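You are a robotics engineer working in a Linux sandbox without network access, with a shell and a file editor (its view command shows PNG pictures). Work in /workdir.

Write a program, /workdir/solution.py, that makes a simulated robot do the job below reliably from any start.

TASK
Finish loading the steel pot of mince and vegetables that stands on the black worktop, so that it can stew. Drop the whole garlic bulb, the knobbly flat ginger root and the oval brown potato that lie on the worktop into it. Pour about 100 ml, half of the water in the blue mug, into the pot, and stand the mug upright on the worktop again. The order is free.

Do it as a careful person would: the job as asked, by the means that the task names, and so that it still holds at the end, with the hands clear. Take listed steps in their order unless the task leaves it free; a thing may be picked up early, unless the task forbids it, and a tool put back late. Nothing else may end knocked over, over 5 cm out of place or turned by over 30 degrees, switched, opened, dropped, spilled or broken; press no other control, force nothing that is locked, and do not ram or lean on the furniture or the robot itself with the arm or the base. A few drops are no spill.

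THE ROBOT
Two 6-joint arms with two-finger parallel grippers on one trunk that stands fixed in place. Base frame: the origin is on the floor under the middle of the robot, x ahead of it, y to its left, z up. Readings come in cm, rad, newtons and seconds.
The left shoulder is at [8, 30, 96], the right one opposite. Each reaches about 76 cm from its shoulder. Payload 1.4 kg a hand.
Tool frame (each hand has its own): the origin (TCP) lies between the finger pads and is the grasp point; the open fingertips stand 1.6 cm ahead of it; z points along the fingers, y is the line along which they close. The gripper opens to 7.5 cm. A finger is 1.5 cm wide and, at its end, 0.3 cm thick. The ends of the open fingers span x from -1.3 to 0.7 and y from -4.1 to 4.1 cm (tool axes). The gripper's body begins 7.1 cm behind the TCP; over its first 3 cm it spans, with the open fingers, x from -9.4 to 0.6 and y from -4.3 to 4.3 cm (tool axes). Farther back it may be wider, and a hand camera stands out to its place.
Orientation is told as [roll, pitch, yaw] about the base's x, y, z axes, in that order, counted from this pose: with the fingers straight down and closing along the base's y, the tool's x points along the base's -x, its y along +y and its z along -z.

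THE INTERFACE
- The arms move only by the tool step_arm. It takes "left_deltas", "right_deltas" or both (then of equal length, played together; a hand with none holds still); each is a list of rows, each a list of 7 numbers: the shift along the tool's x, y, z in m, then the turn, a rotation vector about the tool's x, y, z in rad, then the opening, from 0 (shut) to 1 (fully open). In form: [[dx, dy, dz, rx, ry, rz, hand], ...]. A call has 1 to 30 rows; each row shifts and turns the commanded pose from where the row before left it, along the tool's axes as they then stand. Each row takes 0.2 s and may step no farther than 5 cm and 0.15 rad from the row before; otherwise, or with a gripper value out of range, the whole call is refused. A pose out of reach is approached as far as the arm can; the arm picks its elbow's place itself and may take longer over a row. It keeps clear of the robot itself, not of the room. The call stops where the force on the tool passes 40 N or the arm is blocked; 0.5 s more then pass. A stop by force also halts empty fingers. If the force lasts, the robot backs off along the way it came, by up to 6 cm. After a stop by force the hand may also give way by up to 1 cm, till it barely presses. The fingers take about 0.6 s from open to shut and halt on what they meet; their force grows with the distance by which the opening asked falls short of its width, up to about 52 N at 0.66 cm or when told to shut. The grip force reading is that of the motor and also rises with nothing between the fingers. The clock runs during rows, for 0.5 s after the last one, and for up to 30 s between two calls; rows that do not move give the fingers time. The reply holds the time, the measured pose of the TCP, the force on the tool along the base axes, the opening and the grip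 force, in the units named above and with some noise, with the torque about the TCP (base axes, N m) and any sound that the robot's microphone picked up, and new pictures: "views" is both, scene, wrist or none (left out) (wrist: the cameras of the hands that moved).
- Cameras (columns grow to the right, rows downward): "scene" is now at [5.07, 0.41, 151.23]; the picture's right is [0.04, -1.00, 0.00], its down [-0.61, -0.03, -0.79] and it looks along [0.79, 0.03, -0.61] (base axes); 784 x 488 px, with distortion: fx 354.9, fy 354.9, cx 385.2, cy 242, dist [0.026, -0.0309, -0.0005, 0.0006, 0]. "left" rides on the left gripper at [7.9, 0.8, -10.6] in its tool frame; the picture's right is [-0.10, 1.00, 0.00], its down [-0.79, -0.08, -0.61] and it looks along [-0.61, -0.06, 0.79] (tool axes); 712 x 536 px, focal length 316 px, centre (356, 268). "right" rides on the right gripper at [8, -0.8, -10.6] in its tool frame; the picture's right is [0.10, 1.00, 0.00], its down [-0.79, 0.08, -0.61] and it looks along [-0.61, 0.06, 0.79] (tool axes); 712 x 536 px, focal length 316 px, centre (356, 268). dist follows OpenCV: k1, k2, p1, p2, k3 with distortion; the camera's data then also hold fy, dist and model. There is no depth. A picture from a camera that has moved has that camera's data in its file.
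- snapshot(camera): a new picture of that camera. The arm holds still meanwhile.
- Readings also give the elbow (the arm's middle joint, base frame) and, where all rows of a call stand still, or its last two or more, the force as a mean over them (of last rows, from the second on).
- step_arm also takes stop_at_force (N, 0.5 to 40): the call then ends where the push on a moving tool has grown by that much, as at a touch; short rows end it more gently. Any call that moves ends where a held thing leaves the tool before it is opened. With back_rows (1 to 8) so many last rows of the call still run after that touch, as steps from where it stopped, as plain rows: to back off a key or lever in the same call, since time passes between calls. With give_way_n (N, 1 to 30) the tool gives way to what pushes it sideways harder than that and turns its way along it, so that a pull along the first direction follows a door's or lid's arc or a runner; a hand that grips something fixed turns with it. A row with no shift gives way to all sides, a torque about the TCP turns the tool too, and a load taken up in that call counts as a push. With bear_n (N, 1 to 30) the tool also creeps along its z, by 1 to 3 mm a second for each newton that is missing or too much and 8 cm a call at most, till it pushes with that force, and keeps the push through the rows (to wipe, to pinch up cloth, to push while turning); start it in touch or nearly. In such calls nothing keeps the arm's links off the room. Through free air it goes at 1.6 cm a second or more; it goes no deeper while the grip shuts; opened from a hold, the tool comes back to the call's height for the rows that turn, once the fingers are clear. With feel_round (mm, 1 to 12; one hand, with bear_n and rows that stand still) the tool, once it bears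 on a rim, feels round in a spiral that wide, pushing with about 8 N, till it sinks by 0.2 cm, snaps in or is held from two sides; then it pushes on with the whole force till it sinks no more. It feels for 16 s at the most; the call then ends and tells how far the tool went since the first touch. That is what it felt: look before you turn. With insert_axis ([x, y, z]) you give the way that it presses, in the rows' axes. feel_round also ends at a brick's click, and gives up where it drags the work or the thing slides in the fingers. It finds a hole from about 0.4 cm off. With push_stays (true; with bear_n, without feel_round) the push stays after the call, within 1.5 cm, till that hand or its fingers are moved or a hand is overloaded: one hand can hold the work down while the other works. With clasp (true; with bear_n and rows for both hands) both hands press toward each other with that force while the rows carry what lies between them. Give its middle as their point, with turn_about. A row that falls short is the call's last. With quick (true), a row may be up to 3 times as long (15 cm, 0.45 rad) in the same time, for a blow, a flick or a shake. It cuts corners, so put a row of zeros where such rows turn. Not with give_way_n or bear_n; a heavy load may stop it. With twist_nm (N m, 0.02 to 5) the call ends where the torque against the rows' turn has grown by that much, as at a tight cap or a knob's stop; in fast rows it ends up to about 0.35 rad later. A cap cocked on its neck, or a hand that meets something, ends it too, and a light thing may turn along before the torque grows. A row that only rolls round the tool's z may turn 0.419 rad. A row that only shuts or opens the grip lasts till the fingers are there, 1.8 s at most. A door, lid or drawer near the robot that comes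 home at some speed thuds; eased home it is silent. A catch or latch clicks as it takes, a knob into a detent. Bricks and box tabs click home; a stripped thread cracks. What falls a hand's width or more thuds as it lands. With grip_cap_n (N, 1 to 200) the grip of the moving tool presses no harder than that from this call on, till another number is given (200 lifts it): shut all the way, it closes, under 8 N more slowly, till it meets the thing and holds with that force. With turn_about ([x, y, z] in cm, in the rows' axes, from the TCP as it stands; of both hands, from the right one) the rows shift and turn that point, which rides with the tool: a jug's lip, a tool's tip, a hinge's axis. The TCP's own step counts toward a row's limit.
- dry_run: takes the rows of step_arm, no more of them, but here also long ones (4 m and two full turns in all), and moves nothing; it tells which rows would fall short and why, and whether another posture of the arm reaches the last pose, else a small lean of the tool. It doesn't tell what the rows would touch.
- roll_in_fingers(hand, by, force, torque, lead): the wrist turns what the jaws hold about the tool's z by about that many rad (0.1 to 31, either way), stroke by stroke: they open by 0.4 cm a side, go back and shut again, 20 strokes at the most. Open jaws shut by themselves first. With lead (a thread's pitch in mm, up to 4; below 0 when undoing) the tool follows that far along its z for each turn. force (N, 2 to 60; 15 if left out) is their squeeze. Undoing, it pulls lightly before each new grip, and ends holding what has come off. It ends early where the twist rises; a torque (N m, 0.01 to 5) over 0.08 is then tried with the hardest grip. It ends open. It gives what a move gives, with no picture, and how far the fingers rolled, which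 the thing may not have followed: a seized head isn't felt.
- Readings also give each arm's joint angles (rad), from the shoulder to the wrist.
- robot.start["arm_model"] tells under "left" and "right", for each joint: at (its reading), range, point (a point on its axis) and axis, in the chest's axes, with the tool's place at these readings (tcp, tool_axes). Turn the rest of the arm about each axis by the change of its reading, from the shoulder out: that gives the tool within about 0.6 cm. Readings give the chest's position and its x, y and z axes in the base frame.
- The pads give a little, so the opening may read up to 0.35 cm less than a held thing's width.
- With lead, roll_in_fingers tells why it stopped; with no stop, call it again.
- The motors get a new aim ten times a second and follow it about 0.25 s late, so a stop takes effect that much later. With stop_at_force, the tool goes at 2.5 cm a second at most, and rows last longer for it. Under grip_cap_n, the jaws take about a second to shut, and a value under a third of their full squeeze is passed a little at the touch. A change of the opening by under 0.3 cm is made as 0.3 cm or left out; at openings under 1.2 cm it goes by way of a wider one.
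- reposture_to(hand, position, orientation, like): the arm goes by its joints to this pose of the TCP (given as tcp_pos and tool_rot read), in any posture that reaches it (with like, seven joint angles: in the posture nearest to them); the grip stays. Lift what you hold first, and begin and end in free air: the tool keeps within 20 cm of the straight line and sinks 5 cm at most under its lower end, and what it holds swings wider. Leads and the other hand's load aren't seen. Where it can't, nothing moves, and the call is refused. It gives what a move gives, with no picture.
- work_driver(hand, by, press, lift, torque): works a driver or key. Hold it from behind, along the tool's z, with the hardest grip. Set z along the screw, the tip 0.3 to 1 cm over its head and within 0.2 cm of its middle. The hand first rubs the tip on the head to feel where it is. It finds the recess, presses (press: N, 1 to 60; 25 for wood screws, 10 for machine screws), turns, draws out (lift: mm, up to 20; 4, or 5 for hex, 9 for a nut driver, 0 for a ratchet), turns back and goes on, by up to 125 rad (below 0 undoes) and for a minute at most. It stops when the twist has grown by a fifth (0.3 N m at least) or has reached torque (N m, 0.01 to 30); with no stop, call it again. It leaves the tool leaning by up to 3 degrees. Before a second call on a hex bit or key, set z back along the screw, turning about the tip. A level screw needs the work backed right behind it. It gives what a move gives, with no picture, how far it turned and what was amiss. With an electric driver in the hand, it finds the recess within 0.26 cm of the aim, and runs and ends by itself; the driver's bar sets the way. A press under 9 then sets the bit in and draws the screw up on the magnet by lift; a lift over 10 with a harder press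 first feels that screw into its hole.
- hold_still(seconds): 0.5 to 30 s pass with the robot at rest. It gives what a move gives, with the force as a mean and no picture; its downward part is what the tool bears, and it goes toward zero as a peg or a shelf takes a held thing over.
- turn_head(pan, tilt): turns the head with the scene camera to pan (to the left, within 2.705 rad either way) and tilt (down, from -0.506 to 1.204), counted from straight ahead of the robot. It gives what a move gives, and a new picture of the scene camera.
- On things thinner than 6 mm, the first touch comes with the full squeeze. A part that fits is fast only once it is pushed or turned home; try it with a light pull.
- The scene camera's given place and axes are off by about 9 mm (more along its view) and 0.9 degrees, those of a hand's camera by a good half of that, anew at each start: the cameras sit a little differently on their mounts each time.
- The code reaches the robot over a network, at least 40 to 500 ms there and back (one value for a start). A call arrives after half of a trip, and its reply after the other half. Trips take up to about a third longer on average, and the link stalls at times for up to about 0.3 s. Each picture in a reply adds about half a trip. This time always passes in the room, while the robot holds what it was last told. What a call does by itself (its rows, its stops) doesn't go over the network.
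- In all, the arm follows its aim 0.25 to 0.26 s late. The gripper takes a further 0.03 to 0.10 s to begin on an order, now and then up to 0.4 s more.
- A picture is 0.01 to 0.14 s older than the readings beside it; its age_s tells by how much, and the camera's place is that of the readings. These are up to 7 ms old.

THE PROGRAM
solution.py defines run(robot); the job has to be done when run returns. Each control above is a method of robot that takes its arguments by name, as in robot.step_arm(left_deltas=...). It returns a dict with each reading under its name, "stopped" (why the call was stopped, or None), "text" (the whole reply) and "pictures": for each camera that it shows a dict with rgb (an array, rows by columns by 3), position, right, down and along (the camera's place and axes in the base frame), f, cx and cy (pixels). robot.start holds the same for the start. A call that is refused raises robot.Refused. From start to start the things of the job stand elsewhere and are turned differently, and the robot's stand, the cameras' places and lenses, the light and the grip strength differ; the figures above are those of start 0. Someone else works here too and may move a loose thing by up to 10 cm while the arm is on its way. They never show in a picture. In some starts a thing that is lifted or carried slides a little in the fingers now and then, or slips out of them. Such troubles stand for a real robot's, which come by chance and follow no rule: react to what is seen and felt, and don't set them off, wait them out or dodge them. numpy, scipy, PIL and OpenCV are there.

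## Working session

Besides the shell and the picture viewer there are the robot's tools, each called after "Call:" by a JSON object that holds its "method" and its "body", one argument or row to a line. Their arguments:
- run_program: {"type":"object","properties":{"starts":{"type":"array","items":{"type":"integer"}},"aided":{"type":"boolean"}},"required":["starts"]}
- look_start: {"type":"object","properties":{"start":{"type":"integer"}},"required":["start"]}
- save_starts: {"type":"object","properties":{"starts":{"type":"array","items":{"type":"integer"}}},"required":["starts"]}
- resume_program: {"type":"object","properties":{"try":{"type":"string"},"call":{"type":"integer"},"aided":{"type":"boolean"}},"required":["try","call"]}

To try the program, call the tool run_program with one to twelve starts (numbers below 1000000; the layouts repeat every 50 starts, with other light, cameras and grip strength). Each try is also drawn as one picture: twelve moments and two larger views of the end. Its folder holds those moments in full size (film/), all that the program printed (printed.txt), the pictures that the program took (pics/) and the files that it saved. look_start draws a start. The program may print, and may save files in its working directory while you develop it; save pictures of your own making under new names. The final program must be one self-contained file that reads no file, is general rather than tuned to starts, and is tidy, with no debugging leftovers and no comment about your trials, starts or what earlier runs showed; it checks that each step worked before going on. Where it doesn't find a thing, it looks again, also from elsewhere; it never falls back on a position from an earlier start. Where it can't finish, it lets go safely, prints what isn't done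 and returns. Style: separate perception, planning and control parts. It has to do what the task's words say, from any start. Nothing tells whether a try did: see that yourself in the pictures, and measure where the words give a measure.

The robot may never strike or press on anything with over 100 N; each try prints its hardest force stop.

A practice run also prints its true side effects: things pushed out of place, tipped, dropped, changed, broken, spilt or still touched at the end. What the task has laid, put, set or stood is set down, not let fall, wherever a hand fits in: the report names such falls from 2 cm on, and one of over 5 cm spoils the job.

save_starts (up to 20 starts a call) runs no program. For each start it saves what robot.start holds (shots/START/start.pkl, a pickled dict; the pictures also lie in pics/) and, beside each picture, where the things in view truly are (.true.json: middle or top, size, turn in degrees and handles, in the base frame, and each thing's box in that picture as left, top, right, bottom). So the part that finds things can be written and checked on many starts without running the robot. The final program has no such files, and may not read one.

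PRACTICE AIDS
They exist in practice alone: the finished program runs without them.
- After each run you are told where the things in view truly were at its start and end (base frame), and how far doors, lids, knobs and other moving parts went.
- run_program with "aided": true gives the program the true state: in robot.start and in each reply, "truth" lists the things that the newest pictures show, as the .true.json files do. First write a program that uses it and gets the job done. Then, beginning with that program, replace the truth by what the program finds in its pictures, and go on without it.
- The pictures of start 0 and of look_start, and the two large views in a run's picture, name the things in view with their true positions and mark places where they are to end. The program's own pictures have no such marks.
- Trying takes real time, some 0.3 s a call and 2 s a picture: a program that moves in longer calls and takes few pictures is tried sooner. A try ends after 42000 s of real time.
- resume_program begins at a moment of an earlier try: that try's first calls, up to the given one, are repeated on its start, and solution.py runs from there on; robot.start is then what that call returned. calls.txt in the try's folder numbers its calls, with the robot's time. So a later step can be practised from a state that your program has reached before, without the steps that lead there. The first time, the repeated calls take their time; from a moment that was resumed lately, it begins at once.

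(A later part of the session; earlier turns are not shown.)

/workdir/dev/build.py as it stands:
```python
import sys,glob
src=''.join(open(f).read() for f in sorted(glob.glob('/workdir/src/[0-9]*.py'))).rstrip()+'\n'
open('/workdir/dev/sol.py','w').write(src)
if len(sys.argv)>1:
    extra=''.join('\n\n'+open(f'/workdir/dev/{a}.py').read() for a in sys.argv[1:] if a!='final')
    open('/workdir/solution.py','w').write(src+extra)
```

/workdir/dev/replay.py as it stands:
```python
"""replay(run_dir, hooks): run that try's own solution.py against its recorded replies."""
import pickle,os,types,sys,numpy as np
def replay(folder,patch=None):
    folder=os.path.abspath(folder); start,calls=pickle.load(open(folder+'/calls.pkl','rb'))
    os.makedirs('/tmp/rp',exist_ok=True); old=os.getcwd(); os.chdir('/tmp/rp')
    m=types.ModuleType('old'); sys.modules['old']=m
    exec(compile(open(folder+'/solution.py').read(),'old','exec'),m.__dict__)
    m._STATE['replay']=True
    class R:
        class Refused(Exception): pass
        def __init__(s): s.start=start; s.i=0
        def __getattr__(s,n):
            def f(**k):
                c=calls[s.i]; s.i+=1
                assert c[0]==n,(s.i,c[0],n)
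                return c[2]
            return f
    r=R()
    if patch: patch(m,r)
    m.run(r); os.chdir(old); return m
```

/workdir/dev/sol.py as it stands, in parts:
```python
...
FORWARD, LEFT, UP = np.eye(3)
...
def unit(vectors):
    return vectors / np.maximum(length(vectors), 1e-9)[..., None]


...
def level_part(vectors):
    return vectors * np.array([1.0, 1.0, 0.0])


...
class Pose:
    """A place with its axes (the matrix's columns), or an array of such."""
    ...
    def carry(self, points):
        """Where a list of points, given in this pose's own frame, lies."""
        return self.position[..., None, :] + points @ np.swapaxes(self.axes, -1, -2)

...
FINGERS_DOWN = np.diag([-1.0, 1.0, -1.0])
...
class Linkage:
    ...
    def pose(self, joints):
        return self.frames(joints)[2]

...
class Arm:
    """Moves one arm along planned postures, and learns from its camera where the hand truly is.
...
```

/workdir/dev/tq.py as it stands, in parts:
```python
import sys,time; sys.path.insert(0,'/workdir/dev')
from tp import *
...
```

```bash
cd /workdir; grep -v '  go\|learn' runs/011_start54/dbg.txt | cut -c1-230 | grep -v 'patch' | head -70
```

```text
[4|10s] mount True [  8.77  -1.27 -10.99]
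[9|24s] mount True [  7.18   1.31 -10.66]
[11|29s] survey {'pot': (55.9, 9.8, 90), 'mug': (56.8, -25.8, 165), 'oil bo': (68.8, -21.6, 0), 'potato': (41.9, -21.4, 17), 'ginger': (44.7, -5.2, 0), 'garlic': (42.5, 21.6, 0)} in pot {}
[16|43s] reached potato right q [ 13.7   8.9 103.4  47.7   1.8   4.9] cost 0.0 pitch 20.0
[17|45s] shut 6.36 26.5
[22|58s] opened at [-3.26 -3.24  6.54] w 7.47
[24|65s] survey {'pot': (55.9, 9.8, 90), 'mug': (56.8, -25.7, 165), 'oil bo': (68.8, -21.6, 0), 'ginger': (44.7, -5.1, 0), 'garlic': (42.5, 21.7, 0)} in pot {'potato': (53.8, 7.4)}
[25|68s] survey {'pot': (55.9, 9.8, 90), 'mug': (56.8, -25.7, 165), 'oil bo': (68.8, -21.6, 0), 'ginger': (44.7, -5.1, 0), 'garlic': (42.5, 21.6, 0)} in pot {'potato': (53.8, 7.4)}
[31|86s] reached ginger root left q [-50.5  36.3  67.5  51.6  26.1  43.7] cost 0.99 pitch 35.0
[32|89s] shut 2.13 26.9
[33|91s] STOPPED stopped in row 1 (left hand): the held thing left the tool; the commanded pose is now the measured one
[33|91s] MISHAP the left arm was stopped (stopped in row 1 (left hand): the held thing left the tool; the commanded pose is now the measured one)
[37|96s] opened at [-14.91 -15.61   2.17] w 5.12
[40|106s] survey {'pot': (56.0, 9.8, 90), 'mug': (56.9, -25.8, 165), 'oil bo': (68.8, -21.6, 0), 'ginger': (46.5, -5.2, 8), 'garlic': (42.5, 21.6, 0)} in pot {'potato': (53.8, 7.4)}
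[46|123s] reached ginger root left q [-51.3  41.   61.2  54.5  33.5  51.9] cost 1.1 pitch 40.0
[47|126s] shut 2.15 25.8
[49|132s] STOPPED stopped in row 6 (left hand): the held thing left the tool; the commanded pose is now the measured one
[49|132s] MISHAP the left arm was stopped (stopped in row 6 (left hand): the held thing left the tool; the commanded pose is now the measured one)
[53|137s] opened at [-14.96 -18.71  11.89] w 5.1
[56|147s] survey {'pot': (55.9, 9.8, 90), 'mug': (56.8, -25.7, 165), 'oil bo': (68.8, -21.6, 0), 'ginger': (44.9, -8.8, -3), 'garlic': (42.5, 21.7, 0)} in pot {'potato': (53.8, 7.4)}
[62|164s] reached ginger root left q [-52.7  43.   56.5  55.2  25.4  42.9] cost 0.81 pitch 35.0
[63|167s] shut 2.19 27.0
[68|182s] opened at [-1.78  5.71  6.58] w 5.1
[70|188s] survey {'pot': (55.9, 9.8, 90), 'mug': (56.8, -25.7, 165), 'oil bo': (68.8, -21.6, 0), 'garlic': (42.5, 21.6, 0)} in pot {'potato': (53.8, 7.4), 'ginger': (57.0, 13.9)}
[71|191s] survey {'pot': (55.9, 9.8, 90), 'mug': (56.8, -25.7, 165), 'oil bo': (68.8, -21.6, 0), 'garlic': (42.5, 21.6, 0)} in pot {'potato': (53.8, 7.4), 'ginger': (57.0, 13.9)}
[76|208s] reached garlic bulb left q [ -4.6   2.5 117.2  26.  -22.  -28.5] cost 0.54 pitch 40.0
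[77|211s] shut 5.4 27.9
[82|225s] opened at [ 6.06 -2.    6.23] w 7.46
[84|232s] survey {'pot': (55.9, 9.8, 90), 'mug': (56.8, -25.7, 165), 'oil bo': (68.8, -21.6, 0)} in pot {'potato': (53.8, 7.4), 'ginger': (57.0, 13.9), 'garlic': (61.3, 6.4)}
[85|235s] survey {'pot': (56.0, 9.8, 90), 'mug': (56.9, -25.8, 165), 'oil bo': (68.8, -21.6, 0)} in pot {'potato': (53.8, 7.4), 'ginger': (57.0, 13.9), 'garlic': (61.3, 6.4)}
[87|242s] water 205 depth 3.58
[87|242s] pour rating right 5.2 wrist offset 2.0
[93|258s] reached mug right q [ 8.9 21.5 85.  28.8 -0.9 -1.1] cost 0.83 pitch 45.0
[94|260s] shut 0.96 54.8
[95|261s] held: moved [0.47 0.   0.61] [-1.2  5.1  1.2] depth 3.65 w 0.96 tilt 5.2 centre [ 54.17 -25.13  97.59] truth {'centre': [55.2, -25.1, 96.8], 'tilt': 1}
[98|267s] held: moved [ 0.05  0.07 -0.06] [-0.6 -1.4  0.8] depth 3.70 w 0.93 tilt 1.2 centre [ 54.38 -25.18  98.42] truth {'centre': [55.6, -25.4, 97.6], 'tilt': 5}
[99|272s] STOPPED stopped in row 10 (right hand): the held thing left the tool; the commanded pose is now the measured one
[99|272s] MISHAP the right arm was stopped (stopped in row 10 (right hand): the held thing left the tool; the commanded pose is now the measured one)
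[103|276s] opened at [  2.17 -28.15  15.5 ] w 3.6
[106|286s] survey {'pot': (55.9, 9.8, 90), 'mug': (58.0, -19.6, 174), 'oil bo': (68.8, -21.6, 0)} in pot {'potato': (53.8, 7.4), 'ginger': (57.0, 13.9), 'garlic': (61.3, 6.4)}
[109|294s] water 205 depth 3.58
[109|294s] pour rating right 5.6 wrist offset 2.2
[117|311s] MISHAP the mug is 1.8 cm from where it was
[119|318s] survey {'pot': (55.9, 9.8, 90), 'mug': (59.7, -20.1, 171), 'oil bo': (69.8, -21.6, 0)} in pot {'potato': (53.8, 7.4), 'ginger': (57.0, 13.9), 'garlic': (61.3, 6.4)}
[122|327s] water 205 depth 3.58
[122|327s] pour rating right 5.6 wrist offset 2.1
[130|346s] MISHAP the mug is 2.3 cm from where it was
[132|352s] survey {'pot': (55.9, 9.8, 90), 'mug': (61.9, -20.0, 165), 'oil bo': (71.3, -21.5, 0)} in pot {'potato': (53.8, 7.4), 'ginger': (57.0, 13.9), 'garlic': (61.3, 6.4)}
[135|362s] water 206 depth 3.54
[135|362s] pour rating right 5.5 wrist offset 2.1
[149|390s] MISHAP the fingers did not get round the mug
[151|396s] survey {'pot': (55.9, 9.8, 90), 'mug': (68.1, -18.0, 156), 'oil bo': (74.3, -25.2, 0)} in pot {'potato': (53.8, 7.4), 'ginger': (57.0, 13.9), 'garlic': (61.3, 6.4)}
[154|406s] water 206 depth 3.54
[154|406s] pour rating right 5.6 wrist offset 1.8
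[168|434s] MISHAP the fingers did not get round the mug
[170|441s] survey {'pot': (55.9, 9.8, -90), 'mug': (72.6, -16.7, 159), 'oil bo': (76.3, -24.1, 0)} in pot {'potato': (53.8, 7.4), 'ginger': (57.0, 13.9), 'garlic': (61.3, 6.4)}
[174|452s] water 206 depth 3.54
[174|452s] MISHAP the mug cannot be taken
[177|462s] survey {'pot': (55.9, 9.8, 90), 'mug': (72.7, -16.8, 159), 'oil bo': (76.3, -24.1, 0)} in pot {'potato': (53.8, 7.4), 'ginger': (57.0, 13.9), 'garlic': (61.3, 6.4)}
[181|474s] water 206 depth 3.54
[181|474s] MISHAP the mug cannot be taken
[184|483s] survey {'pot': (55.9, 9.8, 90), 'mug': (72.4, -16.7, 165), 'oil bo': (76.3, -24.1, 0)} in pot {'potato': (53.8, 7.4), 'ginger': (57.0, 13.9), 'garlic': (61.3, 6.4)}
[188|495s] water 206 depth 3.54
[188|495s] MISHAP the mug cannot be taken
```

View /workdir/runs/011_start54/film.png

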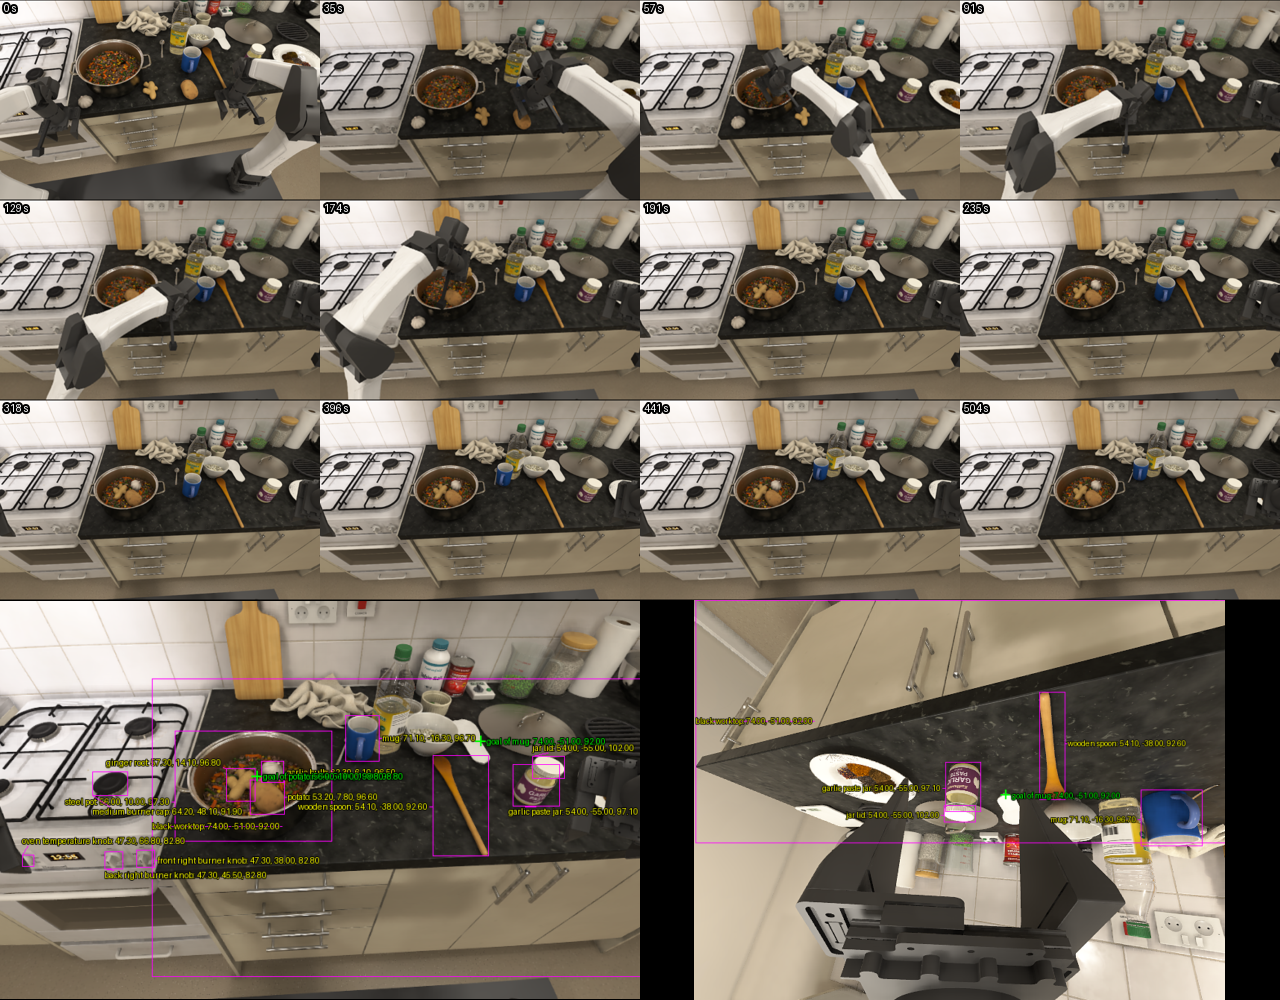

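```bash
cd /workdir; awk -F'[][|]' '$2>=87 && $2<=150' runs/011_start54/dbg.txt | grep -v 'survey\|rating\|water' | cut -c1-175 | sed 's/  */ /g' | head -90; ls runs/011_start54/pics | tr '\n' ' '
```

```text
[87|242s] learn r rot [ 0.1 -0.1 0.3] sd [0.3 0.4 0.6] off [-0.2 0.5 0.2 2.1 0.1 -1.9] base [ 0.69 -0.09 0.1 ]
[87|242s] learn r pos [ 0.12 -0.35 -0.32] off [-0.3 0.9 0.1 2. 0.2 -1.8] base [ 0.61 -0.24 0.01]
[88|250s] go r [ 52.8 -22.8 104.9] err [-0.01 -0.06 -0.55] dq [-0.1 0.8 -0.3 0.6 0.1 0.1] lead [0. 0. 0. 0. 0. 0.] w 3.55
[89|251s] learn r rot [-0.2 0.3 0.1] sd [0.2 0.3 0.5] off [-0.3 1. 0.2 2.1 0.1 -1.7] base [ 0.63 -0.23 0.03]
[89|251s] learn r pos [0.09 0.33 0.07] off [-0.2 1. 0.1 2.1 0.1 -1.7] base [ 0.67 -0.12 0.07]
[90|253s] go r [ 54.2 -22.6 103. ] err [-0.1 0.06 -0.17] dq [ 0.1 0.5 -0.8 1.2 -0.2 -0.3] lead [0. 0. 0. 0. 0. 0.] w 3.55
[91|254s] learn r rot [ 0.1 -0. -0.4] sd [0.2 0.3 0.5] off [-0.3 1. 0.1 2.1 0.1 -1.8] base [ 0.66 -0.1 0.07]
[91|254s] learn r pos [-0.1 0.04 0.17] off [-0.3 0.9 0.1 2.1 0.1 -1.8] base [ 0.64 -0.09 0.18]
[92|257s] go r [ 56.6 -22.5 99.3] err [-0.14 -0.07 -0.11] dq [-0. 0.2 -0.5 0.9 -0.2 -0.3] lead [0. 0. 0. 0. 0. 0.] w 3.55
[93|258s] go r [ 56.7 -22.4 99.3] err [-0.01 -0.02 -0.14] dq [-0.1 0.2 -0.2 0.2 0.1 -0.1] lead [ 0. -0.2 0.3 -0.7 0.1 0.2] w 3.55
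[93|258s] reached mug right q [ 8.9 21.5 85. 28.8 -0.9 -1.1] cost 0.83 pitch 45.0
[94|260s] shut 0.96 54.8
[95|261s] learn r rot [-0.1 -0. 0. ] sd [0.3 0.3 0.5] off [-0.3 0.9 0.1 2.1 0. -1.8] base [ 0.63 -0.08 0.17]
[95|261s] held: moved [0.47 0. 0.61] [-1.2 5.1 1.2] depth 3.65 w 0.96 tilt 5.2 centre [ 54.17 -25.13 97.59] truth {'centre': [55.2, -25.1, 96.8], 'tilt': 1}
[97|266s] go lag [ 0.1 -3.2 -0.4 -5.4 -1.1 1.3] model 6.0 F [6.0, 0.3, -3.9]
[97|266s] go r [ 56.9 -22.6 100.6] err [ 0.07 0.08 -0.31] dq [ 0.1 0.7 -0.7 0.6 -0. 0. ] lead [ 0. -0.1 0.3 -0.5 0.1 0.2] w 0.93
[98|267s] go lag [ 0.1 -3.2 -0.4 -5.4 -1.1 1.3] model 6.0 F [4.5, -0.3, -3.4]
[98|267s] learn r rot [ 0.2 0.6 -0. ] sd [0.3 0.3 0.5] off [-0.2 1.1 0.2 2.3 0.1 -2. ] base [ 0.64 -0.1 0.19]
[98|267s] held: moved [ 0.05 0.07 -0.06] [-0.6 -1.4 0.8] depth 3.70 w 0.93 tilt 1.2 centre [ 54.38 -25.18 98.42] truth {'centre': [55.6, -25.4, 97.6], 'tilt': 5}
[99|272s] STOPPED stopped in row 10 (right hand): the held thing left the tool; the commanded pose is now the measured one
[99|272s] MISHAP the right arm was stopped (stopped in row 10 (right hand): the held thing left the tool; the commanded pose is now the measured one)
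[100|273s] go lag [ 0. -1.6 -1.4 -4.5 -0.8 0.6] model 7.0 F [-1.5, -0.8, -0.8]
[101|274s] go lag [ 0. -1.6 -1.4 -4.5 -0.6 0.7] model 7.0 F [-0.9, 0.1, -1.2]
[102|275s] go lag [ 0. -1.6 -1.4 -4.5 -0.8 0.6] model 7.0 F [-0.9, -0.3, -1.5]
[103|276s] go lag [ 0. -1.6 -1.3 -4.5 -0.6 0.7] model 7.0 F [-1.8, -0.8, -1.4]
[103|276s] opened at [ 2.17 -28.15 15.5 ] w 3.6
[104|280s] go r [ 54. -18.7 109. ] err [-0.89 0.02 -3.52] dq [-0. 2.5 0.1 4.8 0.7 -0.5] lead [0. 0. 0. 0. 0. 0.] w 3.6
[105|284s] go r [ 26.8 -42.2 111.7] err [-0.82 -0.12 0.47] dq [ 2.1 4.8 -6.5 7.6 -4.4 1.2] lead [0. 0. 0. 0. 0. 0.] w 3.6
[107|292s] go r [ 55.6 -15.7 103.9] err [-1.69 -0.11 -3.57] dq [-0. 0.4 4.6 2.1 1.6 -1. ] lead [0. 0. 0. 0. 0. 0.] w 7.5
[108|293s] go r [ 57.2 -15.4 106.3] err [-0.11 0.2 -1.2 ] dq [ 0. 1.7 -1. 1.5 0.6 -0.2] lead [ 0. -0.3 -3.2 -1.4 -1.1 0.7] w 7.5
[109|294s] learn r rot [ 0. -0.4 -0. ] sd [0.3 0.4 0.5] off [-0.2 1. 0.2 2.2 0.1 -2. ] base [ 0.64 -0.11 0.19]
[109|294s] learn r pos [-0.02 -0.23 -0.11] off [-0.3 1.1 0.1 2.2 0.1 -1.9] base [ 0.61 -0.19 0.12]
[110|302s] go r [ 52.5 -17.3 103. ] err [-1.1 -0.09 -2.39] dq [ 0.1 2. -0.2 3.9 0.3 -0.3] lead [ 0. -0.1 -1.4 -0.6 -0.5 0.3] w 3.6
[111|303s] learn r rot [-0.1 -0.4 0.3] sd [0.3 0.4 0.5] off [-0.2 1. 0. 2.1 0. -1.8] base [ 0.59 -0.2 0.11]
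[111|303s] learn r pos [0.05 0.26 0.01] off [-0.2 1. -0. 2.1 0. -1.8] base [ 0.61 -0.11 0.11]
[112|305s] go r [ 53.2 -16.8 101.3] err [-1.86 0.11 -1.79] dq [ 0.4 0.2 1.1 3.9 0.9 -0.3] lead [ 0. -0.1 -1.2 -0.5 -0.4 0.3] w 3.58
[113|306s] go r [ 53.9 -16.9 101.3] err [-1.22 0.05 -1.81] dq [ 0.2 0.7 0.9 2.6 0.7 -0.3] lead [-0.3 -0.2 -2. -3.3 -1. 0.5] w 3.58
[114|308s] go r [ 54.3 -17. 101.8] err [-0.8 -0.1 -1.35] dq [-0. 0.7 0.4 2.1 0.4 -0.2] lead [-0.4 -0.7 -2.6 -3.4 -1.5 0.7] w 3.58
[115|309s] go r [ 54.8 -17.1 102.6] err [-0.3 -0.22 -0.57] dq [-0.1 0.6 -0.4 1.5 -0.2 -0.3] lead [-0.4 -1.2 -2.9 -3.4 -1.8 0.8] w 3.6
[116|310s] go r [ 54.8 -17.1 102.6] err [-0.3 -0.21 -0.57] dq [-0.1 0.6 -0.4 1.5 -0.3 -0.2] lead [-0.3 -1.6 -2.6 -3.4 -1.6 1. ] w 3.58
[117|311s] learn r rot [-0. -0.4 0.5] sd [0.3 0.3 0.4] off [-0. 0.9 -0.1 2. 0.1 -1.7] base [ 0.61 -0.14 0.07]
[117|311s] MISHAP the mug is 1.8 cm from where it was
[118|316s] go r [ 27.3 -42.8 112.4] err [-0.3 -0.65 1.32] dq [ 2.2 4.5 -7.4 6. -5.1 1.8] lead [-0.1 -0.7 -1.1 -1.5 -0.7 0.4] w 3.6
[120|324s] go r [ 56.1 -15.3 102.8] err [-1.47 -0.06 -2.89] dq [ 0. -0.2 4.8 0.8 1.3 -0.7] lead [-0. -0.3 -0.4 -0.6 -0.3 0.2] w 7.5
[121|326s] go r [ 57.2 -15.2 104.8] err [-0.36 0.08 -0.93] dq [ 0.1 0.6 0.3 0.9 0.3 -0.2] lead [-0.1 -0.1 -3.4 -1.2 -1.2 0.7] w 7.5
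[122|327s] learn r rot [-0. 0.1 -0.4] sd [0.3 0.4 0.4] off [-0.1 1. -0. 2. 0. -1.8] base [ 0.61 -0.13 0.08]
[122|327s] learn r pos [-0.08 -0.24 -0.09] off [-0.2 1. -0.1 2.1 0. -1.7] base [ 0.55 -0.3 -0.01]
[123|336s] go r [ 53.7 -18. 102.9] err [-1.18 -0.15 -2.45] dq [ 0.1 1.6 0.2 3.9 0.1 -0.3] lead [-0. -0.1 -1.5 -0.5 -0.5 0.3] w 3.6
[124|337s] learn r rot [-0.1 -0. 0.2] sd [0.3 0.4 0.5] off [-0.1 1. -0. 2.1 0. -1.6] base [ 0.54 -0.29 -0.01]
[124|337s] learn r pos [0.05 0.29 0.06] off [-0.1 1. -0.1 2.1 0. -1.6] base [ 0.56 -0.16 0.03]
[125|339s] go r [ 55.1 -17.6 101.7] err [-1.52 -0.1 -1.28] dq [ 0.2 -0.4 1. 3.3 0.3 -0.3] lead [-0. -0. -1.2 -0.4 -0.4 0.2] w 3.6
[126|340s] go r [ 55.9 -17.6 101.8] err [-0.75 -0.14 -1.19] dq [-0. 0.2 0.9 1.4 0.1 -0.1] lead [-0.1 0.2 -1.9 -2.7 -0.6 0.4] w 3.6
[127|342s] go r [ 56.3 -17.7 102. ] err [-0.32 -0.18 -1.04] dq [-0.2 0.5 0.6 0.6 0.1 -0.1] lead [-0.1 0.1 -2.6 -3.4 -0.7 0.5] w 3.6
[128|343s] go r [ 56.4 -17.6 102.1] err [-0.26 -0.14 -0.89] dq [-0.1 0.6 0.2 0.9 0.1 -0. ] lead [-0. -0.3 -3. -3.4 -0.8 0.5] w 3.6
[129|344s] go r [ 56.5 -17.6 102.3] err [-0.15 -0.08 -0.68] dq [-0.1 0.7 -0.2 1. 0.1 -0. ] lead [ 0. -0.7 -3.1 -3.4 -0.9 0.6] w 3.6
[130|346s] learn r rot [ 0.1 0.3 -0. ] sd [0.3 0.3 0.5] off [-0.1 1.1 -0.1 2.2 0.1 -1.7] base [ 0.57 -0.19 0.06]
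[130|346s] MISHAP the mug is 2.3 cm from where it was
[131|351s] go r [ 27.5 -42.5 112.5] err [-0.04 -0.31 1.45] dq [ 2.9 5. -8.2 6.5 -5.1 0.5] lead [ 0. -0.3 -1.3 -1.5 -0.4 0.2] w 3.6
[133|359s] go r [ 57.7 -15.4 103.1] err [-1.57 0.11 -2.93] dq [ 0.2 0.2 3.7 1.7 1.1 -0.8] lead [ 0. -0.1 -0.5 -0.6 -0.1 0.1] w 7.5
[134|360s] go r [ 58.7 -15.4 104.8] err [-0.54 0.18 -1.22] dq [ 0.1 0.1 1.6 0.4 0.8 -0.4] lead [-0.2 -0.2 -3.1 -1.8 -0.9 0.7] w 7.5
[135|362s] learn r rot [ 0.1 -0.5 -0.1] sd [0.3 0.3 0.4] off [-0.1 1. -0.2 2.1 0.1 -1.7] base [ 0.57 -0.17 0.05]
[135|362s] learn r pos [-0.06 -0.13 -0.13] off [-0.1 1. -0.2 2.1 0.1 -1.7] base [ 0.51 -0.26 -0.07]
[136|369s] go r [ 56.4 -17.8 102.6] err [-1.12 -0.13 -2.84] dq [0. 1.5 1.4 2.6 0.4 0.1] lead [-0.1 -0.1 -1.4 -0.8 -0.4 0.3] w 3.6
[137|370s] learn r rot [-0.1 0.3 -0.1] sd [0.3 0.3 0.6] off [-0.2 1.1 -0.1 2.1 0.1 -1.7] base [ 0.52 -0.24 -0.03]
[137|370s] learn r pos [0.06 0.23 0.16] off [-0.1 1.1 -0.2 2.2 0. -1.7] base [ 0.55 -0.15 0.07]
[138|373s] go r [ 56.7 -17.9 100.6] err [-2.31 -0.47 -2.55] dq [ 0.1 -0.4 3.1 3.8 -0.2 -0.3] lead [-0.1 -0.1 -1.2 -0.7 -0.3 0.2] w 3.6
[139|374s] go r [ 57.6 -17.6 100.9] err [-1.35 -0.19 -2.24] dq [-0. 0.4 2.1 2.2 0.4 -0.4] lead [-0.1 0.2 -3.3 -3.3 -0.2 0.4] w 3.58
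[140|375s] go r [ 57.7 -17.6 100.9] err [-1.32 -0.19 -2.2 ] dq [-0. 0.4 2. 2.2 0.4 -0.3] lead [-0.1 -0.1 -3.4 -3.4 -0.5 0.7] w 3.58
[141|376s] go r [ 57.7 -17.6 101. ] err [-1.28 -0.15 -2.1 ] dq [ 0. 0.4 2. 2. 0.3 -0.3] lead [-0.1 -0.4 -3.4 -3.4 -0.8 0.9] w 3.58
[142|378s] go r [ 57.7 -17.6 101.3] err [-1.23 -0.16 -1.85] dq [ 0. 0.5 1.2 2.6 0.3 -0.2] lead [-0.1 -0.6 -3.4 -3.4 -1. 1.1] w 3.58
[143|379s] learn r rot [0.1 0. 0. ] sd [0.3 0.3 0.6] off [-0.1 1.1 -0.2 2.2 0.1 -1.7] base [ 0.56 -0.15 0.08]
[143|379s] learn r pos [-1.61 -0.45 0.1 ] off [-0.2 0.9 0.1 2.1 0.1 -1.7] base [-0.17 -0.3 0.21]
[144|382s] go r [ 60.7 -16.3 99.3] err [-1.51 0.24 -0.08] dq [ 0.5 -2.7 3.9 0.2 0.2 -0.1] lead [-0.1 -0.5 -2.5 -2.5 -0.7 0.8] w 3.58
[145|383s] go r [ 61.3 -16.2 98.5] err [-0.85 0.35 -0.91] dq [ 0.4 -1.3 3.6 -1.2 0.3 0. ] lead [-0.5 1.4 -3.4 -2.6 -0.9 0.9] w 3.58
[146|384s] go r [ 61.4 -16.4 97.1] err [-0.75 0.19 -2.3 ] dq [ 0.2 -0.3 4.6 -2.2 0.5 0.1] lead [-0.8 2.3 -3.4 -1.8 -1.1 0.9] w 3.61
[147|385s] go r [ 61.1 -16.6 96.1] err [-1.09 -0.04 -3.34] dq [ 0.1 0.7 4.3 -0.9 0.4 0.1] lead [-0.9 2.5 -3.4 -0.3 -1.5 0.8] w 3.61
[148|386s] go r [ 60.9 -16.8 96. ] err [-1.3 -0.28 -3.44] dq [ 0. 0.6 4.3 -0.2 -0. 0.1] lead [-1. 2. -3.4 0.3 -1.7 0.7] w 3.61
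[149|390s] go r [ 57.4 -18.7 101.3] err [-0.94 -1.13 -4.15] dq [-0.7 2.5 2. 2.6 -0.8 0.2] lead [-0.7 1.5 -2.5 0.2 -1.3 0.5] w 3.6
[149|390s] MISHAP the fingers did not get round the mug
[150|395s] go r [ 26.3 -42.8 112. ] err [-0.55 -0.49 0.82] dq [ 2. 5.8 -8. 7.9 -5. 1.1] lead [-0.3 0.6 -1.1 0.1 -0.5 0.2] w 3.6
000_left.json 000_left.png 000_right.json 000_right.png 000_scene.json 000_scene.png 005_right.json 005_right.png 012_left.json 012_left.png 015_scene.json 015_scene.png 018_right.json 018_right.png 020_right.json 020_right.png 027_scene.json 027_scene.png 033_scene.json 033_scene.png 034_scene.json 034_scene.png 037_left.json 037_left.png 039_left.json 039_left.png 054_scene.json 054_scene.png 057_left.json 057_left.png 059_left.json 059_left.png 075_scene.json 075_scene.png 078_left.json 078_left.png 080_left.json 080_left.png 088_scene.json 088_scene.png 093_scene.json 093_scene.png 094_scene.json 094_scene.png 096_left.json 096_left.png 099_left.json 099_left.png 105_scene.json 105_scene.png 110_scene.json 110_scene.png 111_scene.json 111_scene.png 113_right.json 113_right.png 116_right.json 116_right.png 118_right.json 118_right.png 122_right.json 122_right.png 123_scene.json 123_scene.png 125_right.json 125_right.png 134_scene.json 134_scene.png 137_right.json 137_right.png 140_right.json 140_right.png 146_right.json 146_right.png 148_scene.json 148_scene.png 151_right.json 151_right.png 154_right.json 154_right.png 160_right.json 160_right.png 162_scene.json 162_scene.png 165_right.json 165_right.png 167_right.json 167_right.png 174_right.json 174_right.png 183_scene.json 183_scene.png 186_right.json 186_right.png 188_right.json 188_right.png 195_right.json 195_right.png 203_scene.json 203_scene.png 207_right.json 207_right.png 210_scene.json 210_scene.png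 214_right.json 214_right.png 217_scene.json 217_scene.png 221_right.json 221_right.png 
```

```bash
cd /workdir; for s in 50 18 14; do echo == $s; grep -v '  go\|learn\|patch\|survey\|mount' runs/011_start$s/dbg.txt | cut -c1-200 | sed 's/  */ /g; s/; the commanded pose is now the measured one//; s/np.float64//' | grep -v 'MISHAP the .* arm was stopped'; done
```

```text
== 50
[13|37s] MISHAP the potato is 2.3 cm from where it was
[20|57s] reached potato right q [ 20.5 34. 68.5 58.3 -6.7 -18.5] cost 0.02 pitch 20.0
[21|59s] shut 6.35 30.1
[28|74s] opened at [-3.98 -1.62 9.21] w 7.45
[37|102s] reached ginger root right q [ 33.5 32.7 72.9 49.1 -16.5 -30.5] cost 0.66 pitch 30.0
[38|104s] shut 2.16 30.3
[40|110s] STOPPED stopped in row 5 (right hand): the held thing left the tool
[44|115s] opened at [-17.88 -17.89 11.97] w 5.1
[53|139s] reached ginger root right q [ 32.3 33.1 69.5 60.1 -10.9 -31.6] cost 0.51 pitch 20.0
[54|142s] shut 2.17 31.0
[59|155s] opened at [-4.85 -4.42 9.42] w 5.06
[68|182s] reached garlic bulb left q [ -5.4 21.3 91.8 36.9 -19.1 -29.8] cost 0.4 pitch 35.0
[69|185s] shut 5.33 26.1
[74|196s] opened at [-4.26 5.87 9.55] w 7.5
[79|213s] water 205 depth 3.58
[79|213s] pour rating right 9.2 wrist offset 2.2
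[90|242s] reached mug right q [11.4 44.3 52.4 32.7 3.1 2.5] cost 1.09 pitch 50.0
[91|244s] shut 1.2 52.2
[92|245s] held: NOT SEEN
[92|245s] MISHAP the mug does not show in the fingers as it should
[96|250s] opened at [ 2.56 -28.81 7.13] w 3.61
[101|266s] water 205 depth 3.58
[101|266s] pour rating right 9.2 wrist offset 2.3
[109|290s] reached mug right q [11.3 37.9 63.1 29.4 8.5 7.2] cost 1.1 pitch 50.0
[110|292s] shut 1.32 51.8
[111|293s] held: moved [-0.26 0.16 -0.01] [-0.5 2.6 0.6] depth 3.09 w 1.32 tilt 3.3 centre [ 65.42 -23.09 96.47] truth {'centre': [64.7, -22.1, 96.8], 'tilt': 0}
[116|303s] held: moved [ 0.03 -0.03 -0.11] [-0.2 -2. 0.2] depth 3.06 w 1.27 tilt 1.2 centre [ 64.83 -23.52 98.39] truth {'centre': [64.1, -22.4, 98.7], 'tilt': 4}
[120|320s] held: moved [ 0.11 -0.41 -0.3 ] [ 2. -16. -1.7] depth 3.19 w 0.74 tilt 16.7 centre [55.55 -7.99 99.76] truth {'centre': [54.8, -6.2, 100.0], 'tilt': 14}
[129|336s] opened at [-13.8 -15.73 7.02] w 3.64
[134|354s] water 205 depth 3.58
[134|354s] pour rating right 10.1 wrist offset 2.4
[134|354s] pour rating left 3.2 wrist offset -0.9
[143|382s] reached mug left q [-41.7 44.5 51.5 34. 3.3 2.6] cost 1.09 pitch 50.0
[144|384s] shut 1.16 52.1
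[145|385s] held: moved [ 0.24 -0.11 -0.24] [ 0.5 2.8 -0.6] depth 2.77 w 1.16 tilt 2.5 centre [55.23 -9.01 96.72] truth {'centre': [54.4, -8.3, 96.8], 'tilt': 1}
[149|393s] held: moved [-0.12 -0.01 -0.06] [-0.3 -4.1 0.4] depth 2.82 w 1.02 tilt 4.2 centre [54.72 -8.6 99.25] truth {'centre': [54.1, -7.8, 99.1], 'tilt': 6}
[153|406s] held: moved [-0.03 -0.01 0.06] [-0.4 -0.4 0.4] depth 2.86 w 1.01 tilt 38.9 centre [ 64.78 3.24 108.54] truth {'centre': [63.9, 3.3, 108.3], 'tilt': 40}
[154|409s] tipped to 38.7 is 39.2 lip [-1.3 0.2 16.31] dir 87.4 lip angle 116.5 q [-15.2 38.9 50.5 20.5 -32.9 24.5]
[157|419s] tipped to 58.6 is 58.2 lip [-1.3 0.2 16.31] dir 87.4 lip angle 116.5 q [-11.6 35.9 69.2 -10.4 -39.6 46.8]
[158|420s] held: moved [-0.01 -0.02 -0.03] [-0.4 -0.9 0.4] depth 2.84 w 1.00 tilt 58.3 centre [ 65.5 3.19 108.74] truth {'centre': [64.6, 3.1, 108.6], 'tilt': 59}
[159|424s] tipped to 62.6 is 62.3 lip [-1.3 0.2 16.31] dir 87.4 lip angle 116.5 q [-10.7 35.9 71.6 -16.7 -41.5 52.2]
[162|430s] waited 3.0 tilt [(62.8)] 64
[163|435s] tipped to 38.7 is 39.4 lip [-1.3 0.2 16.31] dir 87.4 lip angle 116.5 q [-15.2 39.5 49.7 20.9 -33.6 24.5]
[164|436s] waited 1.0 tilt [(39.4)] 40
[166|445s] held: moved [ 0. 0.02 -0. ] [ 0.5 0.6 -0.5] depth 2.85 w 0.99 tilt 0.5 centre [54.2 -9.39 99.36] truth {'centre': [53.5, -8.8, 99.4], 'tilt': 1}
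[173|459s] opened at [-13.75 -19.7 7.83] w 3.58
[178|477s] water 98 depth 6.34
== 18
[13|38s] MISHAP the potato is 1.8 cm from where it was
[20|63s] reached potato right q [13.3 39.2 61.7 62.4 31.5 60.5] cost 0.77 pitch 35.0
[21|65s] shut 6.36 28.5
[28|80s] opened at [-4.66 -3.85 11.09] w 7.47
[38|108s] reached ginger root left q [-37.2 45.4 52. 57.5 17.2 32.3] cost 0.67 pitch 30.0
[39|111s] shut 2.22 27.6
[46|126s] opened at [-1.95 5.95 7.92] w 5.11
[55|152s] reached garlic bulb left q [ 3.4 22.8 89.9 39.8 -23.5 -37.8] cost 0.51 pitch 35.0
[56|154s] shut 5.37 29.5
[62|169s] opened at [ 3.13 -5.66 7.28] w 7.51
[67|188s] water 206 depth 3.54
[67|188s] pour rating right 30.0 wrist offset -1.4
[72|204s] reached mug right q [13.7 46.1 47.5 36.5 0.9 0.9] cost 1.09 pitch 50.0
[73|206s] shut 1.11 59.1
[74|207s] held: moved [-0.19 0.01 0.01] [-0.6 2.8 0.7] depth 2.85 w 1.11 tilt 2.8 centre [ 63.75 -20.07 96.89] truth {'centre': [66.8, -18.6, 96.8], 'tilt': 0}
[78|215s] held: moved [ 0.06 -0.08 -0.22] [ 0.2 -5.5 -0.3] depth 2.80 w 0.96 tilt 4.8 centre [ 63.31 -20.38 98.23] truth {'centre': [66.5, -19.0, 98.4], 'tilt': 5}
[81|226s] held: moved [ 0.04 -0.02 0.11] [-0.4 0.6 0.4] depth 2.92 w 0.96 tilt 0.5 centre [53.93 -2.41 99.79] truth {'centre': [56.5, -0.1, 99.8], 'tilt': 1}
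[88|239s] opened at [-13.07 -14.45 7.45] w 3.55
[93|258s] water 206 depth 3.54
[93|258s] pour rating right 25.9 wrist offset -1.3
[93|258s] pour rating left 6.0 wrist offset 3.0
[99|276s] reached mug left q [-40.4 40.4 56.6 49.9 46.7 48.5] cost 1.73 pitch 55.0
[100|278s] shut 1.18 59.0
[101|279s] held: moved [ 0.1 0.2 -0.02] [-0.2 1.6 0.3] depth 2.28 w 1.18 tilt 2.0 centre [55.61 0.86 96.48] truth {'centre': [56.5, 0.3, 96.7], 'tilt': 0}
[104|286s] held: moved [-0.06 -0.01 -0.36] [ 0.2 -10.3 -0.3] depth 2.25 w 0.81 tilt 9.8 centre [55.59 0.77 98.75] truth {'centre': [56.6, 0.6, 98.6], 'tilt': 8}
[108|299s] held: moved [-0.01 0. 0.03] [ 0.3 -0.5 -0.3] depth 2.28 w 0.81 tilt 38.4 centre [ 64.18 22.42 107.29] truth {'centre': [64.9, 22.2, 107.4], 'tilt': 38}
[109|302s] tipped to 38.3 is 39.0 lip [-4.06 -0.68 15.93] dir 259.0 lip angle -115.4 q [-23.6 41. 44.5 39.4 61.7 -0.1]
[111|310s] tipped to 58.3 is 58.4 lip [-4.06 -0.68 15.93] dir 259.0 lip angle -115.4 q [-27.4 37.5 68.4 -12.9 70.5 -41.6]
[112|311s] held: moved [-0. 0.01 0.03] [ 0.4 -0.1 -0.4] depth 2.27 w 0.81 tilt 58.1 centre [ 64.77 22.32 108.84] truth {'centre': [65.8, 22.4, 109.0], 'tilt': 59}
[113|315s] tipped to 62.4 is 62.4 lip [-4.06 -0.68 15.93] dir 259.0 lip angle -115.4 q [-27.9 38. 71.5 -28.3 70.8 -55. ]
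[116|321s] waited 3.0 tilt [(62.3)] 63
[117|326s] tipped to 38.3 is 39.0 lip [-4.06 -0.68 15.93] dir 259.0 lip angle -115.4 q [-23.5 41.8 43.6 39.7 62.4 -0.1]
[118|328s] waited 1.0 tilt [(39.0)] 39
[121|339s] held: moved [ 0.01 -0.01 -0.02] [-0.6 0.6 0.6] depth 2.28 w 0.81 tilt 1.3 centre [55.66 -1.42 99. ] truth {'centre': [56.4, -1.7, 99.0], 'tilt': 3}
[129|353s] opened at [-11.95 -14.94 8.11] w 3.59
[134|371s] water 101 depth 6.26
== 14
[17|43s] reached potato right q [16.4 33.6 68.1 62. 7.5 80.7] cost 1.09 pitch 18.0
[18|45s] shut 6.31 27.8
[25|58s] opened at [-3.9 -2.74 9.68] w 7.5
[34|82s] reached ginger root right q [ 26.7 38.4 63.1 50.9 -13.3 -24. ] cost 0.65 pitch 30.0
[35|85s] shut 2.23 25.8
[37|90s] STOPPED stopped in row 6 (right hand): the held thing left the tool
[41|94s] opened at [-12.51 -16.57 13.91] w 5.13
[46|111s] MISHAP the ginger root is not where it was
[54|131s] reached ginger root right q [ 18.7 35. 66.6 60.3 -17.7 -42.5] cost 0.61 pitch 25.0
[55|134s] shut 2.23 25.6
[61|146s] opened at [-4.88 -2.7 9.71] w 5.12
[76|176s] reached garlic bulb left q [ -9. 26. 85.2 37.5 -16.9 -26.3] cost 0.34 pitch 35.0
[77|178s] shut 5.39 27.9
[82|189s] opened at [-5. 4.95 9.52] w 7.5
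[88|204s] water 205 depth 3.58
[88|204s] pour rating right 6.3 wrist offset -2.8
[94|217s] reached mug right q [ 1.9 41.3 58.8 24.9 -1.5 -1.1] cost 1.53 pitch 55.0
[95|219s] shut 1.16 57.1
[96|219s] held: moved [-0.26 0.23 0.07] [ 0.8 2.4 -1.1] depth 2.36 w 1.16 tilt 2.7 centre [ 65.53 -27.37 96.92] truth {'centre': [64.6, -26.3, 96.8], 'tilt': 1}
[100|226s] held: moved [ 0.01 -0.01 -0.09] [-0.1 -2.4 0.1] depth 2.35 w 1.09 tilt 2.3 centre [ 64.86 -27.35 98.72] truth {'centre': [63.9, -26.3, 98.6], 'tilt': 4}
[104|238s] held: moved [-0. 0.01 -0.05] [-0.2 -1.1 0.3] depth 2.31 w 1.09 tilt 39.4 centre [ 64.59 -0.88 108.34] truth {'centre': [63.7, 0.0, 108.3], 'tilt': 40}
[105|241s] tipped to 38.7 is 39.1 lip [-6.24 -2.4 16.58] dir 142.3 lip angle -95.5 q [ 36.6 46.2 45.3 6. -36.5 21.7]
[108|249s] tipped to 58.6 is 58.4 lip [-6.24 -2.4 16.58] dir 142.3 lip angle -95.5 q [ 39.4 45.1 62.8 -28.7 -38.4 45.9]
[109|250s] held: moved [ 0.01 -0. 0. ] [-0. -0.2 0.1] depth 2.32 w 1.07 tilt 58.6 centre [ 64.94 -0.66 109.36] truth {'centre': [64.2, 0.0, 109.2], 'tilt': 59}
[110|253s] tipped to 62.6 is 62.5 lip [-6.24 -2.4 16.58] dir 142.3 lip angle -95.5 q [ 39.7 45. 64.6 -34.5 -37.9 50.8]
[113|259s] waited 3.0 tilt [(62.8)] 63
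[114|263s] tipped to 38.7 is 39.1 lip [-6.24 -2.4 16.58] dir 142.3 lip angle -95.5 q [ 36.4 47.2 44.3 6.4 -37.2 21.6]
[115|265s] waited 1.0 tilt [(39.1)] 40
[117|273s] held: moved [ 0.01 -0.02 0.06] [ 0.1 0.8 -0.2] depth 2.37 w 1.05 tilt 0.7 centre [ 65.42 -27.53 100.34] truth {'centre': [64.5, -26.3, 100.2], 'tilt': 2}
[125|284s] opened at [ -0.16 -35.95 8.04] w 3.55
[131|300s] water 98 depth 6.34
```

```bash
cd /workdir; cat > /tmp/gg.py <<'E'
import sys; sys.path.insert(0,'/workdir/dev')
from replay import replay
import numpy as np
def patch(m,r):
    sh=m.Arm.shut
    def g(a,*x):
        h=[h for h in m._STATE['job'].hands if h.arm is a][0]
        if h.held.shape.name=='ginger root':
            gp=h.held.pose.carry(np.array([h.held.shape.grip_point]))[0]
            t=a.tool; tips=t.carry(np.array([[x,y,1.6] for x in (-1.3,.7) for y in (-1.35,1.35)]))[:,2]-92
            print(r.i,a.side,'grip point in tool',gp.round(2),'tip z',tips.round(2),'slope',t.axes[2].round(2),'body axis in tool',h.held.pose.axes[:,0].round(2),'base z',round(a.linkage.base[2]-96,2))
        sh(a,*x)
    m.Arm.shut=g
for f in sys.argv[1:]:
    print(f); replay(f,patch)
E
OMP_NUM_THREADS=1 python3 /tmp/gg.py runs/011_start14 runs/011_start18 > /tmp/a.txt & OMP_NUM_THREADS=1 python3 /tmp/gg.py runs/011_start50 runs/011_start54 > /tmp/b.txt; wait; grep -hv 'Looking\|Done\|Not done' /tmp/a.txt /tmp/b.txt; grep -B3 STOPPED runs/008_start6/dbg.txt | cut -c1-150; sed -n '33,42p' runs/011_start14/calls.txt | cut -c1-150
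```

```text
runs/011_start14
34 right grip point in tool [-0.26  0.06  1.22] tip z [1.58 1.58 0.57 0.57] slope [-0.51  0.   -0.86] body axis in tool [-0.86  0.    0.51] base z -0.2
54 right grip point in tool [-0.36  0.09  1.16] tip z [1.38 1.37 0.54 0.53] slope [-0.42 -0.   -0.91] body axis in tool [-0.91  0.    0.42] base z -0.25
runs/011_start18
38 left grip point in tool [-0.47 -0.08  1.  ] tip z [1.28 1.28 0.27 0.28] slope [-0.5   0.   -0.87] body axis in tool [-0.87  0.    0.5 ] base z 0.04
runs/011_start50
37 right grip point in tool [-0.47  0.09  1.16] tip z [1.42 1.4  0.42 0.41] slope [-0.5  -0.   -0.87] body axis in tool [-0.87  0.    0.5 ] base z 0.08
53 right grip point in tool [-0.34  0.06  1.13] tip z [1.27 1.27 0.58 0.58] slope [-0.35  0.   -0.94] body axis in tool [-0.94 -0.    0.35] base z -0.05
runs/011_start54
31 left grip point in tool [-0.29  0.01  1.33] tip z [1.73 1.74 0.58 0.58] slope [-0.58  0.   -0.82] body axis in tool [-0.82 -0.    0.58] base z -0.05
46 left grip point in tool [-0.39 -0.09  1.25] tip z [1.7  1.7  0.41 0.41] slope [-0.64  0.   -0.77] body axis in tool [-0.77 -0.    0.64] base z -0.09
62 left grip point in tool [-0.42  0.06  1.31] tip z [1.66 1.65 0.51 0.49] slope [-0.58 -0.01 -0.82] body axis in tool [-0.82 -0.    0.58] base z -0.05
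[38|91s] reached ginger root left q [-44.1  22.5  88.3  42.   22.9  37.4] cost 0.79 pitch 35.0
[39|94s] shut 2.13 26.4
[40|97s]   go l [40.2  1.8 95.8] err [ 0.04  0.15 -0.63] dq [ 0.3  1.1 -0.5  0.7 -0.4 -0.2] lead [ 0.1 -0.   0.3 -0.3 -0.3 -0.1] w 1.89
[41|100s] STOPPED stopped in row 6 (left hand): the held thing left the tool; the commanded pose is now the measured one
33 81.3 s step_arm
34 82.2 s step_arm
35 85.0 s step_arm
36 87.2 s step_arm
37 89.7 s step_arm
38 90.6 s step_arm
39 91.6 s step_arm
40 92.5 s step_arm
41 93.5 s step_arm
42 96.0 s step_arm
```

```bash
cd /workdir; cat > dev/gin.py <<'E'
def run(robot):
    np.set_printoptions(suppress=True,precision=2,linewidth=200)
    r=robot.start
    def pose(r): return Pose(np.array(r['right_tcp_pos']),Rotation.from_euler('xyz',r['right_tool_rot']).as_matrix()@FINGERS_DOWN)
    p0=pose(r); A=p0.axes; fwd=unit(level_part(A[:,2])); cur=np.zeros(3)
    def go(to,op,n=3,**k):
        nonlocal cur
        d=A.T@(to-cur)/100; cur=to
        return robot.step_arm(right_deltas=[[*map(float,d/n),0,0,0,op]]*n+[[0,0,0,0,0,0,op]]*2,**k)
    for i,(dx,dz) in enumerate([(0,0),(0,-.6),(0,-1.2),(.9,-1.2),(.9,-.3),(.9,.6),(0,.6)]):
        to=dx*fwd+dz*UP; r=go(to,.62); q=pose(r).position-p0.position
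        r=go(to,0.0,grip_cap_n=30.,views='wrist'); print(dx,dz,'moved',q@fwd,q[2],'F',r['right_force'],'w',r['right_width'],r['right_finger_force'])
        cv2.imwrite(f'g{i}.png',r['pictures']['right']['rgb'][130:400,200:520,::-1]); go(to,.62,1)
E
python3 dev/build.py gin
```

```text
(no output)
```

Call:
{"method": "resume_program", "body": {
  "try": "011_start14",
  "call": 34
}}

```text
start 14: the program ran to its end; ended at 121 s after 21 calls; force stops 0; side effects: none; picture: runs/012_start14/film.png
truly, at the start (base frame, cm): garlic bulb middle [53.0, 19.1, 94.6], turned -90.0 degrees; steel pot middle [66.0, 7.1, 97.3], turned -90.0 degrees; ginger root middle [55.0, -7.9, 93.4], turned 0.0 degrees; potato middle [51.5, -17.5, 94.6], turned 97.0 degrees; mug middle [64.5, -26.3, 96.7], turned -131.0 degrees; black worktop top [84.0, -51.0, 92.0], turned -90.0 degrees; front right burner knob middle [57.3, 38.0, 82.8], turned to 0.0 degrees (shut 0.0, open 170.0); back right burner knob middle [57.3, 45.5, 82.8], turned to 0.0 degrees (shut 0.0, open 170.0); wooden spoon middle [64.1, -40.9, 92.6], turned 0.0 degrees; garlic paste jar middle [64.0, -55.0, 97.1], turned -90.0 degrees; jar lid middle [64.0, -55.0, 102.0], turned -90.0 degrees; medium burner cap middle [74.2, 48.1, 91.9], turned -90.0 degrees; left pan cupboard door middle [52.9, -39.1, 51.6], turned to 0.0 degrees (shut 0.0, open 108.0); top drawer middle [72.7, 3.0, 78.9], slid to 0.0 (shut 0.0, open 47.5); sunflower oil bottle middle [80.5, -25.9, 105.6], turned -120.0 degrees
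truly, at the end (base frame, cm): garlic bulb middle [53.0, 19.1, 94.6], turned -90.0 degrees; steel pot middle [66.0, 7.1, 97.3], turned -90.0 degrees; ginger root middle [55.6, -8.2, 93.4], turned 2.0 degrees; potato middle [64.2, 6.7, 97.0], turned 36.0 degrees; mug middle [64.5, -26.3, 96.7], turned -131.0 degrees; black worktop top [84.0, -51.0, 92.0], turned -90.0 degrees; top drawer middle [72.7, 3.0, 78.9], slid to 0.0 (shut 0.0, open 47.5); teaspoon middle [82.5, -17.9, 92.7], turned -10.0 degrees; sunflower oil bottle middle [80.5, -25.9, 105.6], turned -120.0 degrees; wooden spoon middle [64.1, -40.9, 92.6], turned 0.0 degrees; second drawer middle [72.7, 3.0, 64.3], slid to 0.0 (shut 0.0, open 47.5); back right burner knob middle [57.3, 45.5, 82.8], turned to 0.0 degrees (shut 0.0, open 170.0); front right burner knob middle [57.3, 38.0, 82.8], turned to 0.0 degrees (shut 0.0, open 170.0); lid middle [80.5, -25.9, 118.7], turned -120.0 degrees; onion bowl middle [83.5, -38.4, 95.7], turned -90.0 degrees
truly, parts that move: front right burner knob turns from 0 (shut) to 170 (open) degrees: 0 at the start, 0 to 0 on the way, 0 at the end; back right burner knob turns from 0 (shut) to 170 (open) degrees: 0 at the start, 0 to 0 on the way, 0 at the end; left pan cupboard door turns from 0 (shut) to 108 (open) degrees: 0 at the start, 0 to 0 on the way, 0 at the end; top drawer slides from 0 (shut) to 475 (open) mm: 0 at the start, 0 to 0 on the way, 0 at the end; second drawer slides from 0 (shut) to 475 (open) mm: 0 at the start, 0 to 0 on the way, 0 at the end
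0 0 moved -5.2025383812677235e-05 -0.010000000000005116 F [-2.9, -1.6, 0.5] w 2.21 27.8
0 -0.6 moved 0.10958230826711628 -0.39000000000000057 F [2.5, 1.5, 2.1] w 2.3 27.3
0 -1.2 moved 0.17083010548095295 -0.6400000000000006 F [2.3, 1.1, 4.7] w 2.3 25.8
0.9 -1.2 moved 0.37384487108321524 -0.5600000000000023 F [-5.6, -2.6, 1.2] w 2.31 26.5
0.9 -0.3 moved 1.0204544244940432 -0.46999999999999886 F [-4.5, -2.0, 0.4] w 2.31 27.2
0.9 0.6 moved 0.9304036171067283 0.12999999999999545 F [1.6, 1.1, 0.5] w 2.24 25.5
0 0.6 moved 0.06973892575033033 -0.5100000000000051 F [1.2, -0.5, -0.3] w 2.14 27.7
```

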